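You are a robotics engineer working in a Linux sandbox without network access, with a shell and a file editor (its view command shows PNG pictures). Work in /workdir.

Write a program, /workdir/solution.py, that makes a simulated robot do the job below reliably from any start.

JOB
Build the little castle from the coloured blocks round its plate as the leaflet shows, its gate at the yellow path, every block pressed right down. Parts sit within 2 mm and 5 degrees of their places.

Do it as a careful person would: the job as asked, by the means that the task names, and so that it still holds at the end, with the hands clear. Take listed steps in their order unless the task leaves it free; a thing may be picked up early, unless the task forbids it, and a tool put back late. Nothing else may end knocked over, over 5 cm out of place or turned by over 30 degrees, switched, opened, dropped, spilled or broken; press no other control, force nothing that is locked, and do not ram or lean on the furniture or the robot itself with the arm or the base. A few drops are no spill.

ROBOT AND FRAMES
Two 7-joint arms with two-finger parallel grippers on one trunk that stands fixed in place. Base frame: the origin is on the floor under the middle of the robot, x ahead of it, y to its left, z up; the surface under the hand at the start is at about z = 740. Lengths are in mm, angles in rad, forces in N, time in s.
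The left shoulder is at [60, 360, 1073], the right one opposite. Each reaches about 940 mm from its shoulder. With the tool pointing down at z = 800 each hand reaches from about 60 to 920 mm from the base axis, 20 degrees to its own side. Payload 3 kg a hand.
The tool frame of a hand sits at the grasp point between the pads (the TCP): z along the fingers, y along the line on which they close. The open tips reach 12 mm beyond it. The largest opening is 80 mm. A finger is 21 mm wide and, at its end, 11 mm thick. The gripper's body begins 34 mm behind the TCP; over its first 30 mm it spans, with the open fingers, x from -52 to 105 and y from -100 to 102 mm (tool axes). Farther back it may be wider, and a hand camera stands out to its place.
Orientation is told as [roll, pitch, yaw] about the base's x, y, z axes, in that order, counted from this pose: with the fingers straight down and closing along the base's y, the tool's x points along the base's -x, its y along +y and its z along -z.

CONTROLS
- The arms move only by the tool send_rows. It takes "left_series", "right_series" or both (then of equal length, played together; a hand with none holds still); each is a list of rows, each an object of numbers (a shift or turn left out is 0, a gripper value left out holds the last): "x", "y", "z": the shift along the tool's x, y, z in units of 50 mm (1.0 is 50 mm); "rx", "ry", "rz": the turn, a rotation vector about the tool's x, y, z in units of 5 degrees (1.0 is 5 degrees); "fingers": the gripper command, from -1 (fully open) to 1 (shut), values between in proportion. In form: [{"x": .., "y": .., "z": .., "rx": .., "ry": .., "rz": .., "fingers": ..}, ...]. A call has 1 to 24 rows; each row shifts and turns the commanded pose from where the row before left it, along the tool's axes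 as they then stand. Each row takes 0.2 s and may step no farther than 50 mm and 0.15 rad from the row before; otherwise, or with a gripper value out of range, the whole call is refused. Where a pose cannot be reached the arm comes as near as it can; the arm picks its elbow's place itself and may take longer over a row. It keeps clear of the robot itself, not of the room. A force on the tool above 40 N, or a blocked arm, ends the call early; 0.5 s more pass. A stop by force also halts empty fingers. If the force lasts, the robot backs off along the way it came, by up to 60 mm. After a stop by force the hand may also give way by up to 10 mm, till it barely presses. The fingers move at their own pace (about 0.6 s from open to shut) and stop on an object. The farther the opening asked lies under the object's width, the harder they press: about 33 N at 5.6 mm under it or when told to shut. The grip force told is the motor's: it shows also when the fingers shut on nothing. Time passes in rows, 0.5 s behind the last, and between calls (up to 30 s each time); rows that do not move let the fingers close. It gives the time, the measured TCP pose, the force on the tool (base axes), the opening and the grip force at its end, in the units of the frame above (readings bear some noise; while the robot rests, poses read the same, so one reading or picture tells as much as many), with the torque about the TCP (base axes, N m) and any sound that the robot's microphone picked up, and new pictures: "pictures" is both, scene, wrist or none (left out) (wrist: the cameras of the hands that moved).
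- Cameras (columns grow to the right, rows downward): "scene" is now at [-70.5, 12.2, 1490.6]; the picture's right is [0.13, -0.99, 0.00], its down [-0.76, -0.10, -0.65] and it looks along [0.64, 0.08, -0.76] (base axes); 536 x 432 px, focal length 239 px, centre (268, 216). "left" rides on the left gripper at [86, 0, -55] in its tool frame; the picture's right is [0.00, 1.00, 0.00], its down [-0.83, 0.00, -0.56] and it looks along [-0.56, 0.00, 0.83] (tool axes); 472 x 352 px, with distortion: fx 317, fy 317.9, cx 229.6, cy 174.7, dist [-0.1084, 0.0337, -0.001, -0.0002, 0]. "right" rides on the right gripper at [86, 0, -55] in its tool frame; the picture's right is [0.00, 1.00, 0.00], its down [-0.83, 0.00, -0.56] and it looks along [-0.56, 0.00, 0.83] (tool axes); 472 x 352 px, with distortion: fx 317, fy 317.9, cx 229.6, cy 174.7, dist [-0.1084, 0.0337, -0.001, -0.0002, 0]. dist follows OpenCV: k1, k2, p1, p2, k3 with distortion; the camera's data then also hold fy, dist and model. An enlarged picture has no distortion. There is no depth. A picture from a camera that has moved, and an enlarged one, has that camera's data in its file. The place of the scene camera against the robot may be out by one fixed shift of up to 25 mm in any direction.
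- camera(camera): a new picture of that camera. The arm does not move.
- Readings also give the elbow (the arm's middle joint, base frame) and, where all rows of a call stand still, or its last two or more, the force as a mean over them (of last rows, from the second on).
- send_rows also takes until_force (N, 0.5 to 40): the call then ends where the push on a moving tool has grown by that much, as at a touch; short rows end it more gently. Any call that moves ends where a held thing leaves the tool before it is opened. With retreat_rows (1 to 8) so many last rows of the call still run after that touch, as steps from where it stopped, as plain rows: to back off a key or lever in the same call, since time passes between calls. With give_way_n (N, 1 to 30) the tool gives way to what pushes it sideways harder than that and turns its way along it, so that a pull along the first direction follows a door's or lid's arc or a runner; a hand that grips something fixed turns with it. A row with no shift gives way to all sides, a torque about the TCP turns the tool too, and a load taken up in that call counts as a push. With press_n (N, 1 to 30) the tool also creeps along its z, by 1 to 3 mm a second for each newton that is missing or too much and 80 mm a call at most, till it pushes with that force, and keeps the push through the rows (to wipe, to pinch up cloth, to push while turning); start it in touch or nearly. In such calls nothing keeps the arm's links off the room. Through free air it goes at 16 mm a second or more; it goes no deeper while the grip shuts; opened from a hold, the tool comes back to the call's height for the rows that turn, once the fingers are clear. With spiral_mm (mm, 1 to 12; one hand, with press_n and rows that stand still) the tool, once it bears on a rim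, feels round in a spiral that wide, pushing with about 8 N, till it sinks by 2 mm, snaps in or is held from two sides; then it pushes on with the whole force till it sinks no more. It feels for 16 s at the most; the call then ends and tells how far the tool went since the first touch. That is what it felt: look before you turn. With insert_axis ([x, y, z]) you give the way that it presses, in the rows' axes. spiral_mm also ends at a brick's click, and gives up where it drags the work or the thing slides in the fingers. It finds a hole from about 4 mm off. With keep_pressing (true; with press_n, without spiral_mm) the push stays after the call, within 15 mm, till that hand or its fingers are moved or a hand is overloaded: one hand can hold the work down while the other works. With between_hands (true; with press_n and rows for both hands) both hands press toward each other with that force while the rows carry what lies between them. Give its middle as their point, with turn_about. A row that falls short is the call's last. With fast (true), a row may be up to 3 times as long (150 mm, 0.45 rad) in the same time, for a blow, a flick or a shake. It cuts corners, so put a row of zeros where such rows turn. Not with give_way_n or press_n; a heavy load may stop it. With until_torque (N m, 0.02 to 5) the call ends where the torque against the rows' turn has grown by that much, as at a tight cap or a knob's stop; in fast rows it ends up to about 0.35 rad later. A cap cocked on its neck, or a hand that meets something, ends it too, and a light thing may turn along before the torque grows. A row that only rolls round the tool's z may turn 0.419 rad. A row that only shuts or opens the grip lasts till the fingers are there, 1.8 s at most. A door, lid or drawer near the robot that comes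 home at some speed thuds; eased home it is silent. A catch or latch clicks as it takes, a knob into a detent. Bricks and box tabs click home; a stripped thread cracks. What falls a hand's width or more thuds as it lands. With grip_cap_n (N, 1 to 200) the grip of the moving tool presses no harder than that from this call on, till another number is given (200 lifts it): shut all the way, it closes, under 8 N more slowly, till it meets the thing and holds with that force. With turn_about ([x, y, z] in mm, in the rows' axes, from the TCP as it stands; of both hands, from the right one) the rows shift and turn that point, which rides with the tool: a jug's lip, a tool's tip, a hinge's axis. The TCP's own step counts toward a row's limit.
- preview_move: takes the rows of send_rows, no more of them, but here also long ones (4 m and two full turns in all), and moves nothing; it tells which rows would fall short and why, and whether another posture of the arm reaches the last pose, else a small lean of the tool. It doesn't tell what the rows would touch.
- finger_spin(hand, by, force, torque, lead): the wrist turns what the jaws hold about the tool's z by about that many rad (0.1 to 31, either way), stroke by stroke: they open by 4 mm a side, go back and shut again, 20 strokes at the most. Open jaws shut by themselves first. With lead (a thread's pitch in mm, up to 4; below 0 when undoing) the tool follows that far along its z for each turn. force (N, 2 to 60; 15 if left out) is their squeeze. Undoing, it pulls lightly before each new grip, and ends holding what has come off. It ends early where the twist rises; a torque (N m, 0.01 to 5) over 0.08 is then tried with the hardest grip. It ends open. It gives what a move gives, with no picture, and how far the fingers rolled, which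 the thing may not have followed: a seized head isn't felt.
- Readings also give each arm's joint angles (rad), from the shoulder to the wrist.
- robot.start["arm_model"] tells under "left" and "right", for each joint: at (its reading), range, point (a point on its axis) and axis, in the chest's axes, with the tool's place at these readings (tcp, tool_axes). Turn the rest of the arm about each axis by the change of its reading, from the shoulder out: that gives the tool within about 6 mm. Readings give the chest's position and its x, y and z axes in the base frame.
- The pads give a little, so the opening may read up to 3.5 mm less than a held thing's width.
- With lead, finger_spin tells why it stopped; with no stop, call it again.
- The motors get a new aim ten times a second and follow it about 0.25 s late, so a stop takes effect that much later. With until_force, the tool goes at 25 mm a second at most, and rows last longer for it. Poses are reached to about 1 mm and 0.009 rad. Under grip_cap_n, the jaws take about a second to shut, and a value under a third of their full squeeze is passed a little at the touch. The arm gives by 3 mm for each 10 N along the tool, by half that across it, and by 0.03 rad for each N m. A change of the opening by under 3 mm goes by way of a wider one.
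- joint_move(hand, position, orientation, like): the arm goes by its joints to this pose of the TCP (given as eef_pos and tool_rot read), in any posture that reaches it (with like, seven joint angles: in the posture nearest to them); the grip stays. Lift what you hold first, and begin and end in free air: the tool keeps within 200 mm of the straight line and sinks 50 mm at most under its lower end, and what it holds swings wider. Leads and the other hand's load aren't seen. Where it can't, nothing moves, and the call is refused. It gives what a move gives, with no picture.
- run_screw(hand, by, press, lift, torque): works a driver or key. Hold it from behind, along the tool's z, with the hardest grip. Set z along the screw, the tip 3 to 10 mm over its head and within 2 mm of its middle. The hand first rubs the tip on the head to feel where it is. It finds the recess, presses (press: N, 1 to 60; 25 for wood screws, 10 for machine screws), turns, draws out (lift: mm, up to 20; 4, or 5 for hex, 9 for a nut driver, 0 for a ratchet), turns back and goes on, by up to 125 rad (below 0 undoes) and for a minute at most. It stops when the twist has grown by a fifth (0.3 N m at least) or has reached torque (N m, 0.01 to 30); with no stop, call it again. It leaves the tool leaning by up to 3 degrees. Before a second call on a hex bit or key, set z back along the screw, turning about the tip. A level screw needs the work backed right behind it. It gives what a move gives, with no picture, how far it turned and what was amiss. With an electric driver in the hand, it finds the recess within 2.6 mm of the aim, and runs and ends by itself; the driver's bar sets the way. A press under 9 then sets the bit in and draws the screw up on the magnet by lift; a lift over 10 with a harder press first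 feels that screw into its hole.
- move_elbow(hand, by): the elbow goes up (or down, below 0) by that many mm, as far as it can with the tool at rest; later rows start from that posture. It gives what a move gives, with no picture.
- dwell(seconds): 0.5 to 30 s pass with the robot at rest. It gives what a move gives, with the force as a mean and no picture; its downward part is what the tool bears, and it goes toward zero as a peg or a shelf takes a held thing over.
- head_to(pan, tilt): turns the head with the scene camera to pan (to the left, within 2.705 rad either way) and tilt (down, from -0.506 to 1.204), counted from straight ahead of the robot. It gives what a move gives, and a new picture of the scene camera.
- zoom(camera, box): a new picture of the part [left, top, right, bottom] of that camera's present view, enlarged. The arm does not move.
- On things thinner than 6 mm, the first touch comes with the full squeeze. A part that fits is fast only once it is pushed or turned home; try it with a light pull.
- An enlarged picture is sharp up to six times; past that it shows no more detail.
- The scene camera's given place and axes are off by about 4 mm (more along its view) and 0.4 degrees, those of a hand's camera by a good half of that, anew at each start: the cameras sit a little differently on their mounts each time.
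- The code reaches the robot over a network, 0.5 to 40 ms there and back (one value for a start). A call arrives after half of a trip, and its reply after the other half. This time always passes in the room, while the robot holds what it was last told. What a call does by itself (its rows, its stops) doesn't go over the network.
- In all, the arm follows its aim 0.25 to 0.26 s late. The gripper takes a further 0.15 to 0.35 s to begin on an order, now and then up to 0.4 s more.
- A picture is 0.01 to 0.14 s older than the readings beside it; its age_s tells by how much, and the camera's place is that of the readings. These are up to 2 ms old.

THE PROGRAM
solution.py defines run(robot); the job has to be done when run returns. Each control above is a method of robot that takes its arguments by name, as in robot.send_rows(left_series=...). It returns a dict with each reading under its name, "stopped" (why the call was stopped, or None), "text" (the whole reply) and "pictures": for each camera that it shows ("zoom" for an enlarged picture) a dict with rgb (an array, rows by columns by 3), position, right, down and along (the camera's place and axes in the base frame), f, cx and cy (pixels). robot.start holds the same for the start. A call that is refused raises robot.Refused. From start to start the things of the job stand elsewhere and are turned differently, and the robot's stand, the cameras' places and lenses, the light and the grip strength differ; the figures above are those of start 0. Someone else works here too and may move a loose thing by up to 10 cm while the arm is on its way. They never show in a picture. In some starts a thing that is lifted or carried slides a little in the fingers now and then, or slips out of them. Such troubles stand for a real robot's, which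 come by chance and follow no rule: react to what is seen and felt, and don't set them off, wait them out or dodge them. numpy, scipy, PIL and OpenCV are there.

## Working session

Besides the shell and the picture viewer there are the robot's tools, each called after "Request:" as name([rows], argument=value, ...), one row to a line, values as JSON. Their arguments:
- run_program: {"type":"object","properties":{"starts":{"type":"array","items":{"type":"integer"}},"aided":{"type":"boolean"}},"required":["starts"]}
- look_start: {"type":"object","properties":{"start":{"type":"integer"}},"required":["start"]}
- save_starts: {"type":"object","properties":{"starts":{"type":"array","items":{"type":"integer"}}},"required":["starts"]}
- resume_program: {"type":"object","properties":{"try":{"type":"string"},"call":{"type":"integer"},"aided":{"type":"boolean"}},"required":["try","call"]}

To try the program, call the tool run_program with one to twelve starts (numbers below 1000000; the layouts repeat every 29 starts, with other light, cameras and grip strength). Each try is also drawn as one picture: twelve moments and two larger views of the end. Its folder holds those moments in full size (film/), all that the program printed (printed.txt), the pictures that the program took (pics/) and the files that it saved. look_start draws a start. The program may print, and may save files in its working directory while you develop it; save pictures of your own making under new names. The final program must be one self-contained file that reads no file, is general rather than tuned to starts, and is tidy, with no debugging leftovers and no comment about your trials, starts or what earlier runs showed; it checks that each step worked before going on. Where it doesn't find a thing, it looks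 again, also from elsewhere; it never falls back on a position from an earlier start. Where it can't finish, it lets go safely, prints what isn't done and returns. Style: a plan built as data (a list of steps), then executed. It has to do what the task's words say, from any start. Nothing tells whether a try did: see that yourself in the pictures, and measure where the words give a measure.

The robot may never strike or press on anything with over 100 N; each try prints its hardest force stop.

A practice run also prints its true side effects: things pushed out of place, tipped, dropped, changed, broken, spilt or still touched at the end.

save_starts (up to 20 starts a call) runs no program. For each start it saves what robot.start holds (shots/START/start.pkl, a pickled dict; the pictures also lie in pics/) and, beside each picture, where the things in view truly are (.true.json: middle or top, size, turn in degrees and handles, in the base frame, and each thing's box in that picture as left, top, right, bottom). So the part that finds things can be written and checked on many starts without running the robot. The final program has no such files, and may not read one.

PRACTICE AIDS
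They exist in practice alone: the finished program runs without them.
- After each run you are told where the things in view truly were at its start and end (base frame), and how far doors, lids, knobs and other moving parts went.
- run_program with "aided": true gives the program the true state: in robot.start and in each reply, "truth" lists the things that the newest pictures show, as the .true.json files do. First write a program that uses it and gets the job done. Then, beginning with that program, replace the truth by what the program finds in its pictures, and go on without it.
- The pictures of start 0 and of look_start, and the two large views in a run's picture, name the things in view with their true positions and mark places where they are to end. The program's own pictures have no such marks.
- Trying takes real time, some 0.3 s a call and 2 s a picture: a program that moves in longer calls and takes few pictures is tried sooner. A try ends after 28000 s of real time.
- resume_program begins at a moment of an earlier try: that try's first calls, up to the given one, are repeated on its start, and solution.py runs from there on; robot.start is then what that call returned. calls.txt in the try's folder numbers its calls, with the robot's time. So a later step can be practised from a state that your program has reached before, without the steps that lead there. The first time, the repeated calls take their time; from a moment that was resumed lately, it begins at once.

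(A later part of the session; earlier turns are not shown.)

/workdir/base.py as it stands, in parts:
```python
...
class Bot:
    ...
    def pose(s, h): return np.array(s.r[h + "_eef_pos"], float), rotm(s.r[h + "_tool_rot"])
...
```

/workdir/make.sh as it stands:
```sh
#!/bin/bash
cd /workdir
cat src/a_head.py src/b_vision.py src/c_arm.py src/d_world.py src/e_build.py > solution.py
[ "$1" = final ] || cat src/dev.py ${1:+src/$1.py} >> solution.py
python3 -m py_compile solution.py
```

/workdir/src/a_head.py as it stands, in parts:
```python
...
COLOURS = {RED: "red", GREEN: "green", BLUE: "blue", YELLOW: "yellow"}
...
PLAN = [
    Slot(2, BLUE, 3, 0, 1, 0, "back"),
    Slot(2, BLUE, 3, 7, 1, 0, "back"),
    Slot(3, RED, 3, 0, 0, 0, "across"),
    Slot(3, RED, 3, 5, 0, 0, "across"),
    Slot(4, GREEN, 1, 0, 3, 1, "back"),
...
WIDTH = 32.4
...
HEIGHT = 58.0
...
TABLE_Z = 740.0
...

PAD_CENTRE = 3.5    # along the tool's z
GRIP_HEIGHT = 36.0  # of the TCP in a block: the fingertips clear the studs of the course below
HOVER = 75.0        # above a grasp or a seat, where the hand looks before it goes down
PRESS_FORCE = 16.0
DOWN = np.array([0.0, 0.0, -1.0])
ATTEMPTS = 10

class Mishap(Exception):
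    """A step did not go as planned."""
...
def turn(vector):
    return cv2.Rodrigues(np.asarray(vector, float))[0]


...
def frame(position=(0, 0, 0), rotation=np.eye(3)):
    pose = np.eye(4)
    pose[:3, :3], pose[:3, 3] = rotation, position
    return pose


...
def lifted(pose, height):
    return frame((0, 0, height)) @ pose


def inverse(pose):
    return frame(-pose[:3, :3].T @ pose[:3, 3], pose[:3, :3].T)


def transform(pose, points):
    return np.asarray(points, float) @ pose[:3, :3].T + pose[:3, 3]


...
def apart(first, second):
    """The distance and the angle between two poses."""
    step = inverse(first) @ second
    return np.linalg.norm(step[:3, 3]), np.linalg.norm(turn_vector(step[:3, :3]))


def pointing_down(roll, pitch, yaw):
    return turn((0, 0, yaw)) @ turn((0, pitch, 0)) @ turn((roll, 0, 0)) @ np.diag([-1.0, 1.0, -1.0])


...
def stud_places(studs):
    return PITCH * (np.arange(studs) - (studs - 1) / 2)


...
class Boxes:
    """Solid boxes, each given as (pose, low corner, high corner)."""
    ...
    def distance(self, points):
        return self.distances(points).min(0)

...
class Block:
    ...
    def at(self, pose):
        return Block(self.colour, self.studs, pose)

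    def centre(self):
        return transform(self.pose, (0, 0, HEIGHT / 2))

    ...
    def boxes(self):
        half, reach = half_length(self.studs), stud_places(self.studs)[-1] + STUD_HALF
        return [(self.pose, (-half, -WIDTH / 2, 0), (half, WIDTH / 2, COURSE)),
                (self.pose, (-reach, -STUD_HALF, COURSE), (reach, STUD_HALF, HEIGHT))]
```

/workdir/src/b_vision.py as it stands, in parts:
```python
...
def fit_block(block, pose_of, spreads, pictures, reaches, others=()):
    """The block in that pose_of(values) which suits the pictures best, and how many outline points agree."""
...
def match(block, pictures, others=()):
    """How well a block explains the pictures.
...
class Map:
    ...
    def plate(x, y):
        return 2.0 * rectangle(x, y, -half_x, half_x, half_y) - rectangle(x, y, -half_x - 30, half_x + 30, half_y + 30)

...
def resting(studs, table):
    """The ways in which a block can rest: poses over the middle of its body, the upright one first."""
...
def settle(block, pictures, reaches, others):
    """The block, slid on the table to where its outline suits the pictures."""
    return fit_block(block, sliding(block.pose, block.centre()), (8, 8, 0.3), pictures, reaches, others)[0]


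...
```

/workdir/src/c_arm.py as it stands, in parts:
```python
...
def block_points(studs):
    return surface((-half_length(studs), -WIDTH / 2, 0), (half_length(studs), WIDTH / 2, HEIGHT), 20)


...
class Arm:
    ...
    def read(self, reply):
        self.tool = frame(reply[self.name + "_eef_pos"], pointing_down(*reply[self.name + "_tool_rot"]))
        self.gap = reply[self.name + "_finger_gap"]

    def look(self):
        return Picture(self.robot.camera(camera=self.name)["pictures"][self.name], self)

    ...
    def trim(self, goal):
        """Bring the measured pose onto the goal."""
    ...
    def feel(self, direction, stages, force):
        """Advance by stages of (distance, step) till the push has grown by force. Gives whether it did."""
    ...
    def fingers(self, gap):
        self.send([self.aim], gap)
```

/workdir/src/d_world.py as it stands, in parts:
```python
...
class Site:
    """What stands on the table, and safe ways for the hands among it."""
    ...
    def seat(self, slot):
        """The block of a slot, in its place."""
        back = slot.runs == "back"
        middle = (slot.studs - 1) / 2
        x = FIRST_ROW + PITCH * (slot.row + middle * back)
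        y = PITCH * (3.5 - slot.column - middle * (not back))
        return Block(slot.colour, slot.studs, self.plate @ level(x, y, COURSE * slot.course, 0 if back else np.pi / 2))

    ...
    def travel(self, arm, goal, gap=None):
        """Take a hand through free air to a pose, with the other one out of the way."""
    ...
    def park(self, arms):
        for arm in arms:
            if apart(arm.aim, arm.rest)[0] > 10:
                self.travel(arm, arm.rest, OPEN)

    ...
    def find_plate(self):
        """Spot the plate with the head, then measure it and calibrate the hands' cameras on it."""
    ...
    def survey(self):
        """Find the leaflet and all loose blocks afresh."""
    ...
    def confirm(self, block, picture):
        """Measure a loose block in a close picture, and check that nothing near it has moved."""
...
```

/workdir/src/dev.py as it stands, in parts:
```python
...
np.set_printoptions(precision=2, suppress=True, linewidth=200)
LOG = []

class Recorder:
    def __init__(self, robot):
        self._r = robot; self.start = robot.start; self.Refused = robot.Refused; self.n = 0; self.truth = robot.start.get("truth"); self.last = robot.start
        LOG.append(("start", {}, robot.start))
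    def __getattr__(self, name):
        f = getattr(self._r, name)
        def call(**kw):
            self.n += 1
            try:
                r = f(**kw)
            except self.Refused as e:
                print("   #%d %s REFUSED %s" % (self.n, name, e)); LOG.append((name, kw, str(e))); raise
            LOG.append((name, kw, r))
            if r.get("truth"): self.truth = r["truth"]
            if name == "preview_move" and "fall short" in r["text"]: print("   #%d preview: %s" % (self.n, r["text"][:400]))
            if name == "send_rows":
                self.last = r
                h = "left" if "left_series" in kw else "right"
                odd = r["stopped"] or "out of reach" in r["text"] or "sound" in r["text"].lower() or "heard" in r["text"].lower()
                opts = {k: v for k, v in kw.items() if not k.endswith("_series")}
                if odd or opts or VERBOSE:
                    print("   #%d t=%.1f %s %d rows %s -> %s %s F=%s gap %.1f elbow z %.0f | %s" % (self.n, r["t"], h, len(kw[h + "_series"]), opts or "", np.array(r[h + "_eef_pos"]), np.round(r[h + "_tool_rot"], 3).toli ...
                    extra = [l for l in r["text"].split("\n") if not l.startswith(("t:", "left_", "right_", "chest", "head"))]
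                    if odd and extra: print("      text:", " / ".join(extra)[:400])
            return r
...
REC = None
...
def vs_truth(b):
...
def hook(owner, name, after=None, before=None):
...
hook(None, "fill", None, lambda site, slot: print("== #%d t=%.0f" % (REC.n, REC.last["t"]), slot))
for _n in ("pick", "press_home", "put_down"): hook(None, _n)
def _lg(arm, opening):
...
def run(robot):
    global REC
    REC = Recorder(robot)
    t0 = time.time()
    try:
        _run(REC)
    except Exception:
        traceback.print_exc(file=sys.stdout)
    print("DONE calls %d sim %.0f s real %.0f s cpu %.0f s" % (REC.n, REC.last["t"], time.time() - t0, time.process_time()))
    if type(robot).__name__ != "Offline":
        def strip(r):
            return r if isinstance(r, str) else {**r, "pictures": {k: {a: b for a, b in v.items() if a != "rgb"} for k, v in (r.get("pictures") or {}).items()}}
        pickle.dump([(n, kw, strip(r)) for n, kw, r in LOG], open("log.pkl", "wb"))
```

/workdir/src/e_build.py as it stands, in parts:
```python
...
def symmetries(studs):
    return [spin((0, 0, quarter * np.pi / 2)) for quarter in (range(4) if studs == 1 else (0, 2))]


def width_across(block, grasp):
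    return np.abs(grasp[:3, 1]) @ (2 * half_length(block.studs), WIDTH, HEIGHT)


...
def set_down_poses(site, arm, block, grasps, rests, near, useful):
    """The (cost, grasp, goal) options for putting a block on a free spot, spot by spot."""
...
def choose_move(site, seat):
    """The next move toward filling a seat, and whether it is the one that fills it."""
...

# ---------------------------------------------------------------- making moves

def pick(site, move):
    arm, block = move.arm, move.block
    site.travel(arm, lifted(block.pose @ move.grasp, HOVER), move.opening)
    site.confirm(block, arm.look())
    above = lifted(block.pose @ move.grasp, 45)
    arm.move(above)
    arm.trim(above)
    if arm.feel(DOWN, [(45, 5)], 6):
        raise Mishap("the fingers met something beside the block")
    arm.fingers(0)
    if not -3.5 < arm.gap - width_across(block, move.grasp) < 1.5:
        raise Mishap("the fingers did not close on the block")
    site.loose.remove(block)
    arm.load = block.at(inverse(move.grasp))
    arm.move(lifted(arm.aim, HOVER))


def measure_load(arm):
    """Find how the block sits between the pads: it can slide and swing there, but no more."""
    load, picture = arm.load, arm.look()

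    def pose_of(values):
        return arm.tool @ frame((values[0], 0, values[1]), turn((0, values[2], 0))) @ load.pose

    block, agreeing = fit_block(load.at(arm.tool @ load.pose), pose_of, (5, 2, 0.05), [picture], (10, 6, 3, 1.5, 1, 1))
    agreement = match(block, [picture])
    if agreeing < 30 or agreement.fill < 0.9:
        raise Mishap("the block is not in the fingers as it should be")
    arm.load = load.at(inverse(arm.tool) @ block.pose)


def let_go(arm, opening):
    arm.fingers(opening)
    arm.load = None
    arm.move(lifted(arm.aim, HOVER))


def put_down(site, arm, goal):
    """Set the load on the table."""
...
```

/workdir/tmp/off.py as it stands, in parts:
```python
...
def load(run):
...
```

```bash
cd /workdir; python3 - <<'EOF'
p='src/e_build.py'; s=open(p).read()
a=s.index('# ---------------------------------------------------------------- making moves')
s=s[:a]+'''# ---------------------------------------------------------------- making moves

def let_go(arm, opening):
    arm.fingers(opening)
    arm.load = None
    arm.move(lifted(arm.aim, HOVER))


def pick(site, move):
    arm, block = move.arm, move.block
    site.travel(arm, lifted(block.pose @ move.grasp, HOVER), move.opening)
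    site.confirm(block, arm.look())
    above = lifted(block.pose @ move.grasp, 45)
    arm.move(above)
    arm.trim(above)
    if arm.feel(DOWN, [(45, 5)], 6):
        let_go(arm, move.opening)
        raise Mishap("the fingers met something beside the block")
    arm.fingers(0)
    if not -3.5 < arm.gap - width_across(block, move.grasp) < 1.5:
        let_go(arm, move.opening)
        raise Mishap("the fingers did not close on the block")
    site.loose.remove(block)
    arm.load = block.at(inverse(move.grasp))
    arm.move(lifted(arm.aim, HOVER))


def measure_load(arm):
    """Find how the block sits between the pads: it can slide and swing there, but no more."""
    picture, expected = arm.look(), arm.load.at(arm.tool @ arm.load.pose)

    def pose_of(values):
        return arm.tool @ frame((values[0], 0, values[1]), turn((0, values[2], 0))) @ arm.load.pose

    block, agreeing = fit_block(expected, pose_of, (5, 2, 0.05), [picture], (12, 8, 5, 3, 1.5, 1, 1))
    if agreeing < 30 or match(block, [picture]).fill < 0.9:
        raise Mishap("the block is not in the fingers as it should be")
    if abs(block.centre()[2] - expected.centre()[2]) < 2.5 and apart(block.pose, expected.pose)[1] < 0.07:
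        block, _ = fit_block(expected, pose_of, (5, 1e-3, 1e-5), [picture], (8, 5, 3, 1.5, 1))
    arm.load = block.at(inverse(arm.tool) @ block.pose)


def put_down(site, arm, goal):
    """Set the load on the table."""
    site.travel(arm, lifted(goal @ inverse(arm.load.pose), HOVER))
    measure_load(arm)
    arm.move(lifted(goal @ inverse(arm.load.pose), 25))
    if not arm.feel(DOWN, [(18, 5), (15, 1.25)], 4):
        raise Mishap("the table is not where it should be")
    site.loose.append(arm.load.at(goal))
    let_go(arm, arm.gap + 12)


def shy_of_neighbours(site, seat):
    """A small shift that takes a block clear of those that it will touch in its course."""
    shift = np.zeros(3)
    points = transform(seat.pose, block_points(seat.studs))
    for other in site.built:
        body = Boxes(other.boxes()[:1])
        for way in np.vstack([site.plate[:3, :2].T, -site.plate[:3, :2].T]):
            beside = abs(other.pose[2, 3] - seat.pose[2, 3]) < 5 and body.distance(points).min() < 2
            shift += 3.5 * way * (beside and body.distance(points + 3.5 * way).min() > 3.5)
    return shift


def tamp(site, arm, seat):
    """Press on a block's end studs with the shut fingers, which also measures how high it sits."""
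    tools = [seat.pose @ symmetry @ frame((0, 0, HEIGHT + FINGER_REACH), pointing_down(0, 0, 0))
             for symmetry in symmetries(seat.studs)]
    tool = min(tools, key=lambda pose: apart(pose, arm.aim)[1])
    highest = -np.inf
    for place in sorted(set(stud_places(seat.studs)[[0, -1]])):
        top = frame(place * seat.pose[:3, 0]) @ tool
        arm.move(lifted(top, 25), 0)
        arm.feel(DOWN, [(20, 4), (20, 1.25)], PRESS_FORCE + 6)
        highest = max(highest, arm.tool[2, 3] - top[2, 3])
        arm.move(lifted(top, 25))
    arm.move(lifted(tool, 45), WIDTH + 10)
    return highest


def press_home(site, arm, seat):
    """Press the load onto the studs of its seat."""
    site.travel(arm, lifted(seat.pose @ inverse(arm.load.pose), HOVER))
    shy = frame(shy_of_neighbours(site, seat))
    for _ in range(3):
        measure_load(arm)
        seated = seat.pose @ inverse(arm.load.pose)
        arm.move(lifted(shy @ seated, 62))
        arm.trim(lifted(shy @ seated, 62))
        if not arm.feel(DOWN, [(37, 5)], 6):
            arm.trim(lifted(seated, 25))
            arm.feel(DOWN, [(21, 2.6), (17, 1.25)], PRESS_FORCE)
        height = arm.tool[2, 3] - seated[2, 3]
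        if height < 7:
            break
        arm.move(lifted(arm.aim, HOVER - height))
    else:
        raise Mishap("the block does not go onto its studs")
    site.built.append(seat)
    let_go(arm, WIDTH + 10)
    site.verify(seat, arm.look())
    if abs(height) > 0.8:
        tamp(site, arm, seat)


def recover(site):
    """Free the hands after a mishap, and have the table surveyed anew."""
    site.surveyed = False
    for arm in site.arms:
        if arm.load is not None and arm.gap < WIDTH - 8:
            arm.load = None
        if arm.load is not None:
            rests = resting(arm.load.studs, TABLE_Z)[:1]
            for options in set_down_poses(site, arm, arm.load, [(0, inverse(arm.load.pose))], rests, arm.tool[:3, 3],
                                          lambda *_: True):
                put_down(site, arm, min(options, key=lambda option: option[0])[2])
                break


def advance(site, slot):
    """Make one move toward filling a slot. Gives whether it is filled."""
    if not site.calibrated:
        site.find_plate()
    if not site.surveyed:
        site.survey()
    move, final = choose_move(site, site.seat(slot))
    pick(site, move)
    if final:
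        press_home(site, move.arm, move.block.at(move.goal))
    else:
        put_down(site, move.arm, move.goal)
    return final


def fill(site, slot):
    mishap = None
    for _ in range(ATTEMPTS):
        try:
            if mishap:
                recover(site)
            mishap = None
            if advance(site, slot):
                return True
        except Mishap as error:
            mishap = error
            print("Step %d, %s block: %s." % (slot.step, COLOURS[slot.colour], error))
    return False


def run(robot):
    site = Site(robot)
    for slot in PLAN:
        if not fill(site, slot):
            print("not done", slot)
            break
    site.park(site.arms)
'''
open(p,'w').write(s)
p='src/a_head.py'; s=open(p).read()
s=s.replace("PAD_CENTRE = 3.5    # along the tool's z\n","PAD_CENTRE = 3.5    # along the tool's z\nFINGER_REACH = 12.0\n").replace("ATTEMPTS = 10","ATTEMPTS = 5")
open(p,'w').write(s)
p='src/d_world.py'; s=open(p).read()
s+='''
    def verify(self, seat, picture):
        """Check in a close picture that a block is in its seat."""
        others = [other for other in self.loose + self.built if other is not seat]
        measured = settle(seat, [picture], (6, 3, 2, 1.2), others)
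        return measured, match(measured, [picture], others)
'''
open(p,'w').write(s)
p='src/dev.py'; s=open(p).read()
s=s.replace('''LOG = []
''','''LOG = []
import builtins
TXT = []
def print(*a, **k):
    line = " ".join(map(str, a)); TXT.append(line)
    if line.startswith(("Step", "DONE", "Traceback", "Not", "not", "The", "SUMMARY")): builtins.print(line)
''')
s=s.replace("traceback.print_exc(file=sys.stdout)","print(traceback.format_exc())")
s=s.replace('''        def strip(r):''','''        open("dev.txt", "w").write("\\n".join(TXT) + "\\n")
        def strip(r):''')
s=s.replace('''r[h + "_elbow"][2], r["stopped"] or ""))''','''r[h + "_elbow"][2], (r["stopped"] or "").replace("the force on the tool changed by as much as was asked; the commanded pose now lies on the row's line, as far along as the tool got", "touch")))''')
s=s.replace('''if odd and extra: print''','''extra = [l for l in extra if "joints allow" not in l and l != r["stopped"]]
                    if odd and extra: print''')
s=s.replace('''for _n in ("pick",''','''hook(Site, "verify", lambda r, dt, site, seat, p: print("  #%d verify off %s %s%s" % (REC.n, r[0].centre() - seat.centre(), np.round(r[1], 2), vs_truth(seat))))
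hook(None, "tamp", lambda r, dt, *a: print("  #%d tamp %.1f" % (REC.n, r)))
for _n in ("pick",''')
open(p,'w').write(s)
EOF
./make.sh
```

```text
(no output)
```

Request:
run_program(starts=[0,11], aided=true)

```text
start 0: the program ran to its end; ended at 1434 s after 846 calls; force stops 0; side effects: none; picture: runs/015_start0/film.png
truly, at the start (base frame, mm): three-stud castle block middle [720.0, 294.0, 769.0], turned -69.0 degrees; three-stud castle block middle [706.0, -397.0, 769.0], turned 137.0 degrees; three-stud castle block middle [505.0, -219.0, 769.0], turned -98.0 degrees; three-stud castle block middle [449.0, 474.0, 769.0], turned 31.0 degrees; two-stud castle block middle [443.0, -200.0, 769.0], turned -94.0 degrees; two-stud castle block middle [743.0, 103.0, 769.0], turned -98.0 degrees; one-stud castle block middle [464.0, 248.0, 769.0], turned -79.0 degrees; one-stud castle block middle [702.0, -70.0, 769.0], turned 105.0 degrees; two-stud castle block middle [591.0, 336.0, 769.0], turned -80.0 degrees; two-stud castle block middle [402.0, -301.0, 769.0], turned 46.0 degrees; four-stud castle block middle [729.0, -185.0, 769.0], turned -67.0 degrees; two-stud castle block middle [629.0, 153.0, 769.0], turned -93.0 degrees; two-stud castle block middle [629.0, 31.0, 769.0], turned -86.0 degrees; one-stud castle block middle [608.0, -96.0, 769.0], turned -109.0 degrees; one-stud castle block middle [383.0, 314.0, 769.0], turned -134.0 degrees; two-stud castle block middle [672.0, 460.0, 769.0], turned -75.0 degrees
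truly, at the end (base frame, mm): three-stud castle block middle [516.0, 155.0, 778.0], turned 0.0 degrees; three-stud castle block middle [517.0, -75.0, 778.0], turned -180.0 degrees; three-stud castle block middle [451.0, -42.0, 778.0], turned -90.0 degrees; three-stud castle block middle [451.0, 122.0, 778.0], turned -90.0 degrees; two-stud castle block middle [467.0, -75.0, 818.0], turned 180.0 degrees; two-stud castle block middle [451.0, 40.0, 898.0], turned 90.0 degrees; one-stud castle block middle [549.0, 155.0, 818.0], turned 0.0 degrees; one-stud castle block middle [550.0, -75.0, 818.0], turned -180.0 degrees; two-stud castle block middle [451.0, 106.0, 818.0], turned -90.0 degrees; two-stud castle block middle [451.0, -26.0, 818.0], turned 90.0 degrees; four-stud castle block middle [451.0, 40.0, 858.0], turned -90.0 degrees; two-stud castle block middle [451.0, -59.0, 858.0], turned 90.0 degrees; two-stud castle block middle [450.0, 270.0, 769.0], turned -60.0 degrees; one-stud castle block middle [450.0, 156.0, 858.0], turned 180.0 degrees; one-stud castle block middle [442.0, 284.0, 809.0], turned -60.0 degrees; two-stud castle block middle [467.0, 156.0, 818.0], turned 0.0 degrees
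Step 6, red block: the block does not go onto its studs.
Step 8, yellow block: the block does not go onto its studs.
Step 8, yellow block: the block is not where it was.
Step 8, yellow block: the block is not where it was.
Step 8, yellow block: no such block is to be seen.
Step 8, yellow block: the block is not where it was.
Step 8, yellow block: no such block is to be seen.
Step 8, yellow block: no such block is to be seen.
not done Slot(step=8, colour=5, studs=1, column=7, row=0, course=3, runs='across')
DONE calls 846 sim 1434 s real 1696 s cpu 193 s

start 11: the program ran to its end; ended at 1138 s after 657 calls; force stops 0; side effects: none; picture: runs/015_start11/film.png
truly, at the start (base frame, mm): three-stud castle block middle [731.0, 173.0, 769.0], turned -79.0 degrees; three-stud castle block middle [716.0, -501.0, 769.0], turned 78.0 degrees; three-stud castle block middle [748.0, -179.0, 769.0], turned -114.0 degrees; three-stud castle block middle [676.0, 352.0, 769.0], turned 21.0 degrees; two-stud castle block middle [558.0, -316.0, 769.0], turned -70.0 degrees; two-stud castle block middle [845.0, -37.0, 769.0], turned -107.0 degrees; one-stud castle block middle [532.0, 154.0, 769.0], turned -72.0 degrees; one-stud castle block middle [820.0, -112.0, 769.0], turned 23.0 degrees; two-stud castle block middle [652.0, 222.0, 769.0], turned 90.0 degrees; two-stud castle block middle [597.0, -453.0, 769.0], turned -42.0 degrees; four-stud castle block middle [807.0, -312.0, 769.0], turned -117.0 degrees; two-stud castle block middle [602.0, 132.0, 769.0], turned -65.0 degrees; two-stud castle block middle [750.0, -32.0, 769.0], turned -58.0 degrees; one-stud castle block middle [602.0, -239.0, 769.0], turned -114.0 degrees; one-stud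 castle block middle [528.0, 309.0, 769.0], turned -113.0 degrees; two-stud castle block middle [911.0, 258.0, 769.0], turned -132.0 degrees
truly, at the end (base frame, mm): three-stud castle block middle [616.0, 56.0, 778.0], turned 0.0 degrees; three-stud castle block middle [617.0, -175.0, 778.0], turned 0.0 degrees; three-stud castle block middle [551.0, -142.0, 778.0], turned -90.0 degrees; three-stud castle block middle [550.0, 23.0, 778.0], turned -90.0 degrees; two-stud castle block middle [567.0, 56.0, 818.0], turned 0.0 degrees; two-stud castle block middle [567.0, -175.0, 818.0], turned -180.0 degrees; one-stud castle block middle [649.0, 56.0, 818.0], turned 0.0 degrees; one-stud castle block middle [650.0, -175.0, 818.0], turned 90.0 degrees; two-stud castle block middle [551.0, 7.0, 818.0], turned 90.0 degrees; two-stud castle block middle [551.0, -125.0, 818.0], turned -90.0 degrees; four-stud castle block middle [551.0, -59.0, 859.0], turned -90.0 degrees; two-stud castle block middle [555.0, 159.0, 769.0], turned -91.0 degrees; two-stud castle block middle [551.0, -158.0, 858.0], turned -90.0 degrees; one-stud castle block middle [602.0, -239.0, 769.0], turned -114.0 degrees; one-stud castle block middle [555.0, 176.0, 809.0], turned -91.0 degrees; two-stud castle block middle [911.0, 258.0, 769.0], turned -132.0 degrees
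Step 3, red block: the fingers did not close on the block.
Step 4, green block: stopped in row 7 (right hand): the held thing left the tool; the commanded pose is now the measured one.
Step 4, yellow block: the fingers met something beside the block.
Step 8, yellow block: the block does not go onto its studs.
Step 8, yellow block: a pose is out of reach.
Step 8, yellow block: the fingers met something beside the block.
Step 8, yellow block: a pose is out of reach.
Step 8, yellow block: a pose is out of reach.
not done Slot(step=8, colour=5, studs=1, column=0, row=0, course=3, runs='across')
DONE calls 657 sim 1138 s real 1403 s cpu 130 s
```

```bash
cd /workdir; grep -v "^      [a-z]*[0-9] c=" runs/015_start0/dev.txt | grep -v "until_force': 6}.*| $" | cut -c1-190 | sed -n 1,125p
```

```text
== #0 t=0 Slot(step=2, colour=4, studs=3, column=0, row=1, course=0, runs='back')
calibrate 1.1s views [4, 4] plate [488.35  39.98 749.11] yaw 0.10 (rough [488.  40. 749.] 0.0)
   mount [-1.8  0.3  2.6] [-0.08  0.21 -0.31]
   mount [-1.11 -1.7  -1.82] [-0.06  0.13  0.03]
#44 survey 19.3s: 17 loose, leaflet [796.78  12.2  742.  ] yaw -0.9
 #46 move 1.6s FINAL left blue3 c=[721.  294.8 769. ] yaw 110.7 grasp [ 0.  0. 36.] lean 0 open 56 -> blue3 c=[516.9 155.5 778.1] yaw -179.9
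  #48 confirm blue3 c=[719.4 293.5 769. ] yaw 111.2 moved [-1.6 -1.3  0. ] | truth three d=[-0.6 -0.5 -0. ] dyaw 0.2 tilt 0
  #58 load shift [-0.3  0.  -0. ] pitch 0.0 | truth three d=[ 0.  -0.2  0. ] dyaw 0.2 tilt 0
   #67 t=153.7 left 23 rows {'until_force': 16.0} -> [516.4 155.5 785.1] [0.0, -0.002, 0.002] F=[-0.7  2.   0.7] gap 32.0 elbow z 1327 | stopped in row 18 (left hand): touch
  #67 release blue3 c=[516.7 155.5 778.1] yaw -179.9
  #70 verify off [-0.02 -0.27  0.  ] [3242.06    1.      0.   3171.36] | truth three d=[-0.1  0.5  0.1] dyaw 0.1 tilt 0
== #70 t=156 Slot(step=2, colour=4, studs=3, column=7, row=1, course=0, runs='back')
 #72 move 1.2s FINAL right blue3 c=[ 707.1 -397.5  769. ] yaw 137.1 grasp [ 0.  0. 36.] lean 0 open 56 -> blue3 c=[517.3 -75.5 778.1] yaw -179.9
  #75 confirm blue3 c=[ 704.5 -396.   769. ] yaw 137.1 moved [-2.6  1.6  0. ] | truth three d=[-1.5  1.   0. ] dyaw 0.1 tilt 0
  #86 load shift [ 0.07  0.   -0.  ] pitch 0.0 | truth three d=[ 0.3  0.1 -0.7] dyaw 0.4 tilt 0
   #91 t=191.5 right 23 rows {'until_force': 16.0} -> [516.4 -75.6 784.4] [0.003, -0.003, 3.141] F=[-3.6 -1.   1.2] gap 31.7 elbow z 1302 | stopped in row 18 (right hand): touch
  #91 release blue3 c=[516.4 -75.6 777.4] yaw 180.0
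  #94 verify off [-1.42  0.32  0.  ] [3459.92    1.      0.   3350.2 ] | truth three d=[ 0.3 -0.5  0.1] dyaw 0.1 tilt 0
== #94 t=194 Slot(step=3, colour=2, studs=3, column=0, row=0, course=0, runs='across')
 #97 move 1.5s FINAL left red3 c=[448.9 475.1 769. ] yaw 30.7 grasp [ 8.  0. 36.] lean 0 open 56 -> red3 c=[451.  122.4 778.1] yaw -89.9
  #99 confirm red3 c=[449.6 474.7 769. ] yaw 31.0 moved [ 0.7 -0.4  0. ] | truth three d=[0.6 0.7 0. ] dyaw -0.0 tilt 0
  #110 load shift [ 0.53 -0.    0.  ] pitch -0.0 | truth three d=[-0.3  0.2  1.6] dyaw 0.5 tilt 0
   #117 t=234.5 left 23 rows {'until_force': 16.0} -> [450.7 113.6 786.6] [-0.005, -0.002, -1.565] F=[-4.5  2.   2.6] gap 32.3 elbow z 1336 | stopped in row 18 (left hand): touch
  #117 release red3 c=[450.6 122.1 779.6] yaw -89.7
  #120 verify off [-0.94 -1.31  0.  ] [3630.68    1.      0.   3496.55] | truth three d=[0.  0.4 0.1] dyaw 0.1 tilt 0
   #122 t=243.2 left 21 rows {'until_force': 22.0} -> [451.5 155.2 819. ] [0.002, -0.002, -1.573] F=[-0.2  0.8  1.6] gap 0.0 elbow z 1362 | stopped in row 18 (left hand): touch
   #125 t=249.4 left 21 rows {'until_force': 22.0} -> [450.9  90.1 818.9] [0.002, 0.003, -1.571] F=[-0.7  0.9  2. ] gap 0.0 elbow z 1351 | stopped in row 17 (left hand): touch
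  #127 tamp -0.1
== #127 t=251 Slot(step=3, colour=2, studs=3, column=5, row=0, course=0, runs='across')
 #128 move 0.9s FINAL left red3 c=[ 506.1 -218.9  769. ] yaw 82.0 grasp [ 8. -0. 36.] lean 0 open 46 -> red3 c=[451.3 -42.6 778.1] yaw 90.1
  #130 confirm red3 c=[ 504.9 -219.1  769. ] yaw 82.0 moved [-1.2 -0.2  0. ] | truth three d=[-0.1 -0.1  0. ] dyaw 0.0 tilt 0
  #141 load shift [ 0.61 -0.   -0.  ] pitch 0.0 | truth three d=[-0.4 -0.1  0.9] dyaw -0.1 tilt 0
   #148 t=279.6 left 23 rows {'until_force': 16.0} -> [450.7 -34.9 785.7] [-0.002, -0.002, -1.571] F=[-2.4  2.1  2.7] gap 32.1 elbow z 1300 | stopped in row 17 (left hand): touch
  #148 release red3 c=[450.7 -42.3 778.7] yaw 90.0
  #151 verify off [-0.5  -2.27  0.  ] [3550.88    1.      0.   3483.45] | truth three d=[0.3 0.4 0.1] dyaw 0.1 tilt 0
== #151 t=282 Slot(step=4, colour=3, studs=1, column=0, row=3, course=1, runs='back')
 #152 move 0.8s FINAL left green1 c=[464.8 248.9 769. ] yaw 100.6 grasp [ 0.  0. 36.] lean 0 open 56 -> green1 c=[549.9 155.6 816.1] yaw -179.9
  #154 confirm green1 c=[464.2 246.6 769. ] yaw 101.3 moved [-0.6 -2.3  0. ] | truth one-s d=[ 0.2 -1.4 -0. ] dyaw 0.3 tilt 0
  #163 load shift [ 1.35 -0.    3.73] pitch 3.4 | truth one-s d=[-0.1  0.4 -2.8] dyaw 0.2 tilt 0
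   #167 t=305.9 left 23 rows {'until_force': 16.0} -> [551.3 156.5 843.7] [0.004, -0.061, 0.005] F=[ 0.   0.2 -0.7] gap 32.0 elbow z 1345 | stopped in row 8 (left hand): touch
  #169 load shift [-2.75 -0.   -0.  ] pitch -0.0 | truth one-s d=[ 2.7 -0.3 -2.9] dyaw 0.2 tilt 2
   #173 t=315.6 left 23 rows {'until_force': 16.0} -> [550.1 155.6 826.1] [0.002, -0.059, 0.002] F=[3.3 0.7 0.3] gap 32.0 elbow z 1337 | stopped in row 19 (left hand): touch
  #173 release green1 c=[551.7 155.6 815.5] yaw -179.9
  #176 verify off [ 3.19 -0.1   0.  ] [1751.38    1.      0.   1743.41] | truth one-s d=[ 0.9  0.6 -2.9] dyaw 0.1 tilt 1
== #176 t=318 Slot(step=4, colour=3, studs=1, column=7, row=3, course=1, runs='back')
 #178 move 1.1s FINAL right green1 c=[703.1 -69.9 769. ] yaw 104.3 grasp [ 0.  0. 36.] lean 0 open 56 -> green1 c=[550.3 -75.4 816.1] yaw -179.9
  #180 confirm green1 c=[701.6 -68.9 769. ] yaw 104.9 moved [-1.5  1.   0. ] | truth one-s d=[-0.4  1.1  0. ] dyaw -0.1 tilt 0
  #189 load shift [2.61 0.   0.  ] pitch 0.0 | truth one-s d=[-0.5  0.1  0.1] dyaw -0.0 tilt 0
   #196 t=351.8 right 23 rows {'until_force': 16.0} -> [546.9 -75.  824.6] [0.0, 0.002, -3.141] F=[-0.9  0.4 -0.8] gap 32.0 elbow z 1284 | stopped in row 17 (right hand): touch
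  #196 release green1 c=[549.5 -75.  817.6] yaw -180.0
  #199 verify off [-3.99  0.24  0.  ] [1717.94    1.      0.   1705.51] | truth one-s d=[ 0.3 -0.4 -1.9] dyaw 0.1 tilt 0
   #201 t=359.2 right 21 rows {'until_force': 22.0} -> [551.3 -74.5 859. ] [0.0, 0.002, -3.141] F=[ 0.6 -0.3 -0.2] gap 0.0 elbow z 1303 | stopped in row 15 (right hand): touch
  #203 tamp 1.9
== #203 t=362 Slot(step=4, colour=5, studs=2, column=0, row=0, course=1, runs='back')
 #206 move 1.5s FINAL left yellow2 c=[672.5 460.3 769. ] yaw 104.7 grasp [ 0.  0. 36.] lean 0 open 56 -> yellow2 c=[467.4 155.4 816.1] yaw -179.9
  #208 confirm yellow2 c=[672.1 457.5 769. ] yaw 105.7 moved [-0.4 -2.9  0. ] | truth two-s d=[ 0.1 -2.5 -0. ] dyaw 0.7 tilt 0
  #219 load shift [3.93 0.   0.  ] pitch 0.0 | truth two-s d=[-0.2  0.1  0.5] dyaw -0.1 tilt 1
   #228 t=403.0 left 23 rows {'until_force': 16.0} -> [470.8 155.4 825.6] [0.002, -0.002, 0.004] F=[ 0.8 -0.1 -0.3] gap 31.9 elbow z 1361 | stopped in row 17 (left hand): touch
  #228 release yellow2 c=[466.9 155.4 818.6] yaw -179.8
  #231 verify off [4.2  0.15 0.  ] [2405.25    1.      0.   2267.08] | truth two-s d=[ 0.4  0.4 -1.9] dyaw 0.1 tilt 0
   #233 t=410.9 left 21 rows {'until_force': 22.0} -> [485.  155.8 858.6] [-0.003, 0.002, 0.004] F=[0.4 0.2 0.6] gap 0.0 elbow z 1369 | stopped in row 17 (left hand): touch
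   #236 t=416.6 left 21 rows {'until_force': 22.0} -> [450.6 155.1 859. ] [0.003, 0.0, 0.002] F=[-0.3  0.   2. ] gap 0.0 elbow z 1375 | stopped in row 16 (left hand): touch
  #238 tamp 1.9
== #238 t=418 Slot(step=4, colour=5, studs=2, column=7, row=0, course=1, runs='back')
 #240 move 1.0s FINAL right yellow2 c=[ 443.5 -200.5  769. ] yaw 86.0 grasp [ 0.  0. 36.] lean 0 open 56 -> yellow2 c=[467.8 -75.6 816.1] yaw 0.1
  #242 confirm yellow2 c=[ 443.2 -199.2  769. ] yaw 85.0 moved [-0.4  1.3  0. ] | truth two-s d=[0.2 0.8 0. ] dyaw -1.0 tilt 0
  #251 load shift [ 1.55 -0.   -0.  ] pitch 0.0 | truth two-s d=[-0.7  0.5 -0.4] dyaw -0.7 tilt 0
   #260 t=452.8 right 23 rows {'until_force': 16.0} -> [468.3 -75.5 825. ] [0.002, 0.004, -0.003] F=[-4.1  0.3  2. ] gap 32.3 elbow z 1274 | stopped in row 15 (right hand): touch
  #260 release yellow2 c=[466.7 -75.5 818. ] yaw -0.2
  #263 verify off [-0.25  0.14  0.  ] [2491.45    1.      0.   2357.23] | truth two-s d=[ 0.8  0.4 -1.9] dyaw 0.1 tilt 0
   #265 t=460.8 right 21 rows {'until_force': 22.0} -> [451.8 -76.1 859. ] [0.002, 0.003, 0.003] F=[0.6 0.4 1.1] gap 0.0 elbow z 1298 | stopped in row 16 (right hand): touch
   #268 t=466.5 right 21 rows {'until_force': 22.0} -> [485.2 -75.  858.9] [-0.002, -0.003, 0.003] F=[-0.4 -0.7  1.6] gap 0.0 elbow z 1288 | stopped in row 15 (right hand): touch
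  #270 tamp 1.9
== #270 t=469 Slot(step=5, colour=3, studs=2, column=1, row=0, course=1, runs='across')
 #272 move 1.0s FINAL left green2 c=[591.6 335.1 769. ] yaw 100.4 grasp [ 0.  0. 36.] lean 0 open 56 -> green2 c=[451.  105.9 816.1] yaw 90.1
  #274 confirm green2 c=[590.7 333.8 769. ] yaw 100.5 moved [-0.9 -1.3  0. ] | truth two-s d=[-0.3 -2.2  0. ] dyaw 0.5 tilt 0
  #284 load shift [2.38 0.   0.  ] pitch 0.0 | truth two-s d=[ 0.4  0.1 -0.1] dyaw 0.2 tilt 0
   #291 t=501.6 left 23 rows {'until_force': 16.0} -> [450.5 103.5 825.3] [0.002, -0.003, -1.567] F=[0.1 0.6 0.5] gap 32.1 elbow z 1355 | stopped in row 16 (left hand): touch
  #291 release green2 c=[450.5 105.9 818.3] yaw 90.2
  #294 verify off [-0.91 -4.06  0.  ] [2188.53    1.      0.   2172.69] | truth two-s d=[ 0.  -0.1 -1.9] dyaw 0.1 tilt 0
   #296 t=509.2 left 21 rows {'until_force': 22.0} -> [451.9  89.3 858.9] [0.001, 0.002, -1.576] F=[-0.9  0.6  1. ] gap 0.0 elbow z 1367 | stopped in row 16 (left hand): touch
   #299 t=514.9 left 21 rows {'until_force': 22.0} -> [450.7 122.9 858.9] [0.0, 0.001, -1.568] F=[0.1 0.8 1.4] gap 0.0 elbow z 1374 | stopped in row 16 (left hand): touch
  #301 tamp 1.8
== #301 t=517 Slot(step=5, colour=3, studs=2, column=5, row=0, course=1, runs='across')
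 #303 move 0.5s FINAL right green2 c=[ 402.6 -301.8  769. ] yaw 46.6 grasp [ 0.  0. 36.] lean 0 open 56 -> green2 c=[451.3 -26.1 816.1] yaw 90.1
  #305 confirm green2 c=[ 402.8 -300.2  769. ] yaw 45.8 moved [0.2 1.6 0. ] | truth two-s d=[0.8 0.8 0. ] dyaw -0.2 tilt 0
  #316 load shift [1.32 0.   0.  ] pitch 0.0 | truth two-s d=[ 0.1  0.4 -1.4] dyaw 0.1 tilt 0
   #324 t=550.7 right 23 rows {'until_force': 16.0} -> [450.6 -24.5 824.1] [0.0, 0.0, 1.568] F=[-1.3 -0.7  0.6] gap 32.1 elbow z 1315 | stopped in row 17 (right hand): touch
  #324 release green2 c=[450.6 -25.8 817.1] yaw 89.8
  #327 verify off [-0.88  3.92  0.  ] [2127.21    1.      0.   2102.46] | truth two-s d=[ 0.3 -0.1 -1.9] dyaw 0.1 tilt 0
   #329 t=558.8 right 21 rows {'until_force': 22.0} -> [452.7 -42.3 859.1] [0.002, 0.0, 1.578] F=[-0.1 -0.9  1. ] gap 0.0 elbow z 1336 | stopped in row 16 (right hand): touch
   #332 t=564.3 right 21 rows {'until_force': 22.0} -> [450.   -9.2 858.9] [0.0, 0.0, 1.576] F=[0.4 0.2 0.7] gap 0.0 elbow z 1326 | stopped in row 15 (right hand): touch
  #334 tamp 2.0
== #334 t=566 Slot(step=6, colour=2, studs=4, column=2, row=0, course=2, runs='across')
 #335 move 0.6s FINAL right red4 c=[ 730.3 -185.3  769. ] yaw 113.6 grasp [ 8.  0. 36.] lean 0 open 56 -> red4 c=[451.1  39.9 854.1] yaw 90.1
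  #338 confirm red4 c=[ 728.4 -183.7  769. ] yaw 113.3 moved [-1.9  1.6  0. ] | truth four- d=[-0.6  1.3 -0. ] dyaw 0.3 tilt 0
  #347 load shift [ 2.6   0.   -4.57] pitch -2.8 | truth four- d=[0.3 0.5 4.4] dyaw 0.3 tilt 0
   #355 t=594.3 right 23 rows {'until_force': 16.0} -> [451.2  49.9 864.7] [0.001, 0.042, 1.572] F=[-0.4  4.1  0.2] gap 32.2 elbow z 1305 | stopped in row 13 (right hand): touch
  #357 load shift [-0.53  0.    0.  ] pitch -0.0 | truth four- d=[0.2 0.8 4. ] dyaw 0.2 tilt 1
   #366 t=607.5 right 23 rows {'until_force': 16.0} -> [451.3  50.  864.2] [0.004, 0.042, 1.573] F=[-1.3 -0.1  1.4] gap 32.2 elbow z 1301 | stopped in row 13 (right hand): touch
  #368 load shift [-0.03 -0.    0.  ] pitch -0.0 | truth four- d=[-0.2  0.6  4.5] dyaw 0.1 tilt 1
   #376 t=619.7 right 23 rows {'until_force': 16.0} -> [450.6  50.2 864.1] [-0.003, 0.042, 1.572] F=[ 1.4 -1.1  0.6] gap 32.2 elbow z 1303 | stopped in row 12 (right hand): touch
  !! #377 press_home: the block does not go onto its studs
Step 6, red block: the block does not go onto its studs.
  #380 load shift [0.02 0.   0.  ] pitch -0.0 | truth four- d=[-0.1 -0.1  4.4] dyaw 0.2 tilt 1
   #382 t=629.3 right 16 rows {'until_force': 4} -> [494.2 286.8 776.1] [0.007, 0.051, 2.62] F=[-0.1  0.2  0.9] gap 32.2 elbow z 1094 | stopped in row 8 (right hand): touch
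  #382 release red4 c=[502.7 281.9 773.8] yaw 150.1
#404 survey 7.3s: 7 loose, leaflet [796.84  12.05 742.  ] yaw -1.0
 #406 move 0.8s FINAL left red4 c=[503.6 280.6 769. ] yaw 150.0 grasp [ 8. -0. 36.] lean 0 open 56 -> red4 c=[451.1  39.9 854.1] yaw 90.1
  #408 confirm red4 c=[503.2 280.  769. ] yaw 150.1 moved [-0.4 -0.6  0. ] | truth four- d=[ 0.2 -1.   0. ] dyaw 0.1 tilt 0
  #418 load shift [ 0.9 -0.  -0. ] pitch 0.0 | truth four- d=[ 0.  -0.   0.7] dyaw 0.2 tilt 0
   #427 t=703.0 left 23 rows {'until_force': 16.0} -> [451.   47.3 865.7] [0.0, -0.004, -1.566] F=[-1.4 -0.2  0.8] gap 32.3 elbow z 1358 | stopped in row 14 (left hand): touch
  #427 release red4 c=[451.   40.2 858.7] yaw 90.3
  #430 verify off [-0.73 -1.15  0.  ] [2385.62    1.      0.02 2341.09] | truth four- d=[ 0.1 -0.1 -3.9] dyaw 0.1 tilt 0
   #432 t=711.1 left 21 rows {'until_force': 22.0} -> [451.2  -9.5 898.6] [0.0, 0.004, -1.573] F=[-0.3  0.4  1.6] gap 0.0 elbow z 1356 | stopped in row 15 (left hand): touch
   #435 t=717.0 left 21 rows {'until_force': 22.0} -> [451.3  90.2 898.9] [0.002, 0.003, -1.566] F=[-0.5 -0.2  0.6] gap 0.0 elbow z 1382 | stopped in row 14 (left hand): touch
  #437 tamp 3.8
== #437 t=719 Slot(step=7, colour=4, studs=2, column=0, row=0, course=2, runs='across')
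 #438 move 1.3s FINAL left blue2 c=[630.4  31.4 769. ] yaw 93.9 grasp [ 0.  0. 36.] lean 0 open 56 -> blue2 c=[451.  138.9 854.1] yaw 90.1
  #441 confirm blue2 c=[629.   29.7 769. ] yaw 94.0 moved [-1.3 -1.7  0. ] | truth two-s d=[ 0.  -1.3  0. ] dyaw 0.0 tilt 0
  #452 load shift [ 1.23  0.   -0.  ] pitch 0.0 | truth two-s d=[ 0.2 -0.7 -0.6] dyaw -0.0 tilt 0
   #460 t=748.6 left 23 rows {'until_force': 16.0} -> [450.5 137.5 864.6] [0.004, -0.002, -1.571] F=[0.2 1.6 1.9] gap 32.1 elbow z 1377 | stopped in row 15 (left hand): touch
  #460 release blue2 c=[450.5 138.7 857.6] yaw 90.0
  #463 verify off [-0.91 -6.73  0.  ] [2590.9     1.      0.03 2536.22] | truth two-s d=[-0.  -0.1 -3.9] dyaw 0.1 tilt 0
   #465 t=756.8 left 21 rows {'until_force': 22.0} -> [450.9 121.5 899. ] [0.002, -0.002, -1.569] F=[0.5 0.6 1.9] gap 0.0 elbow z 1386 | stopped in row 15 (left hand): touch
```

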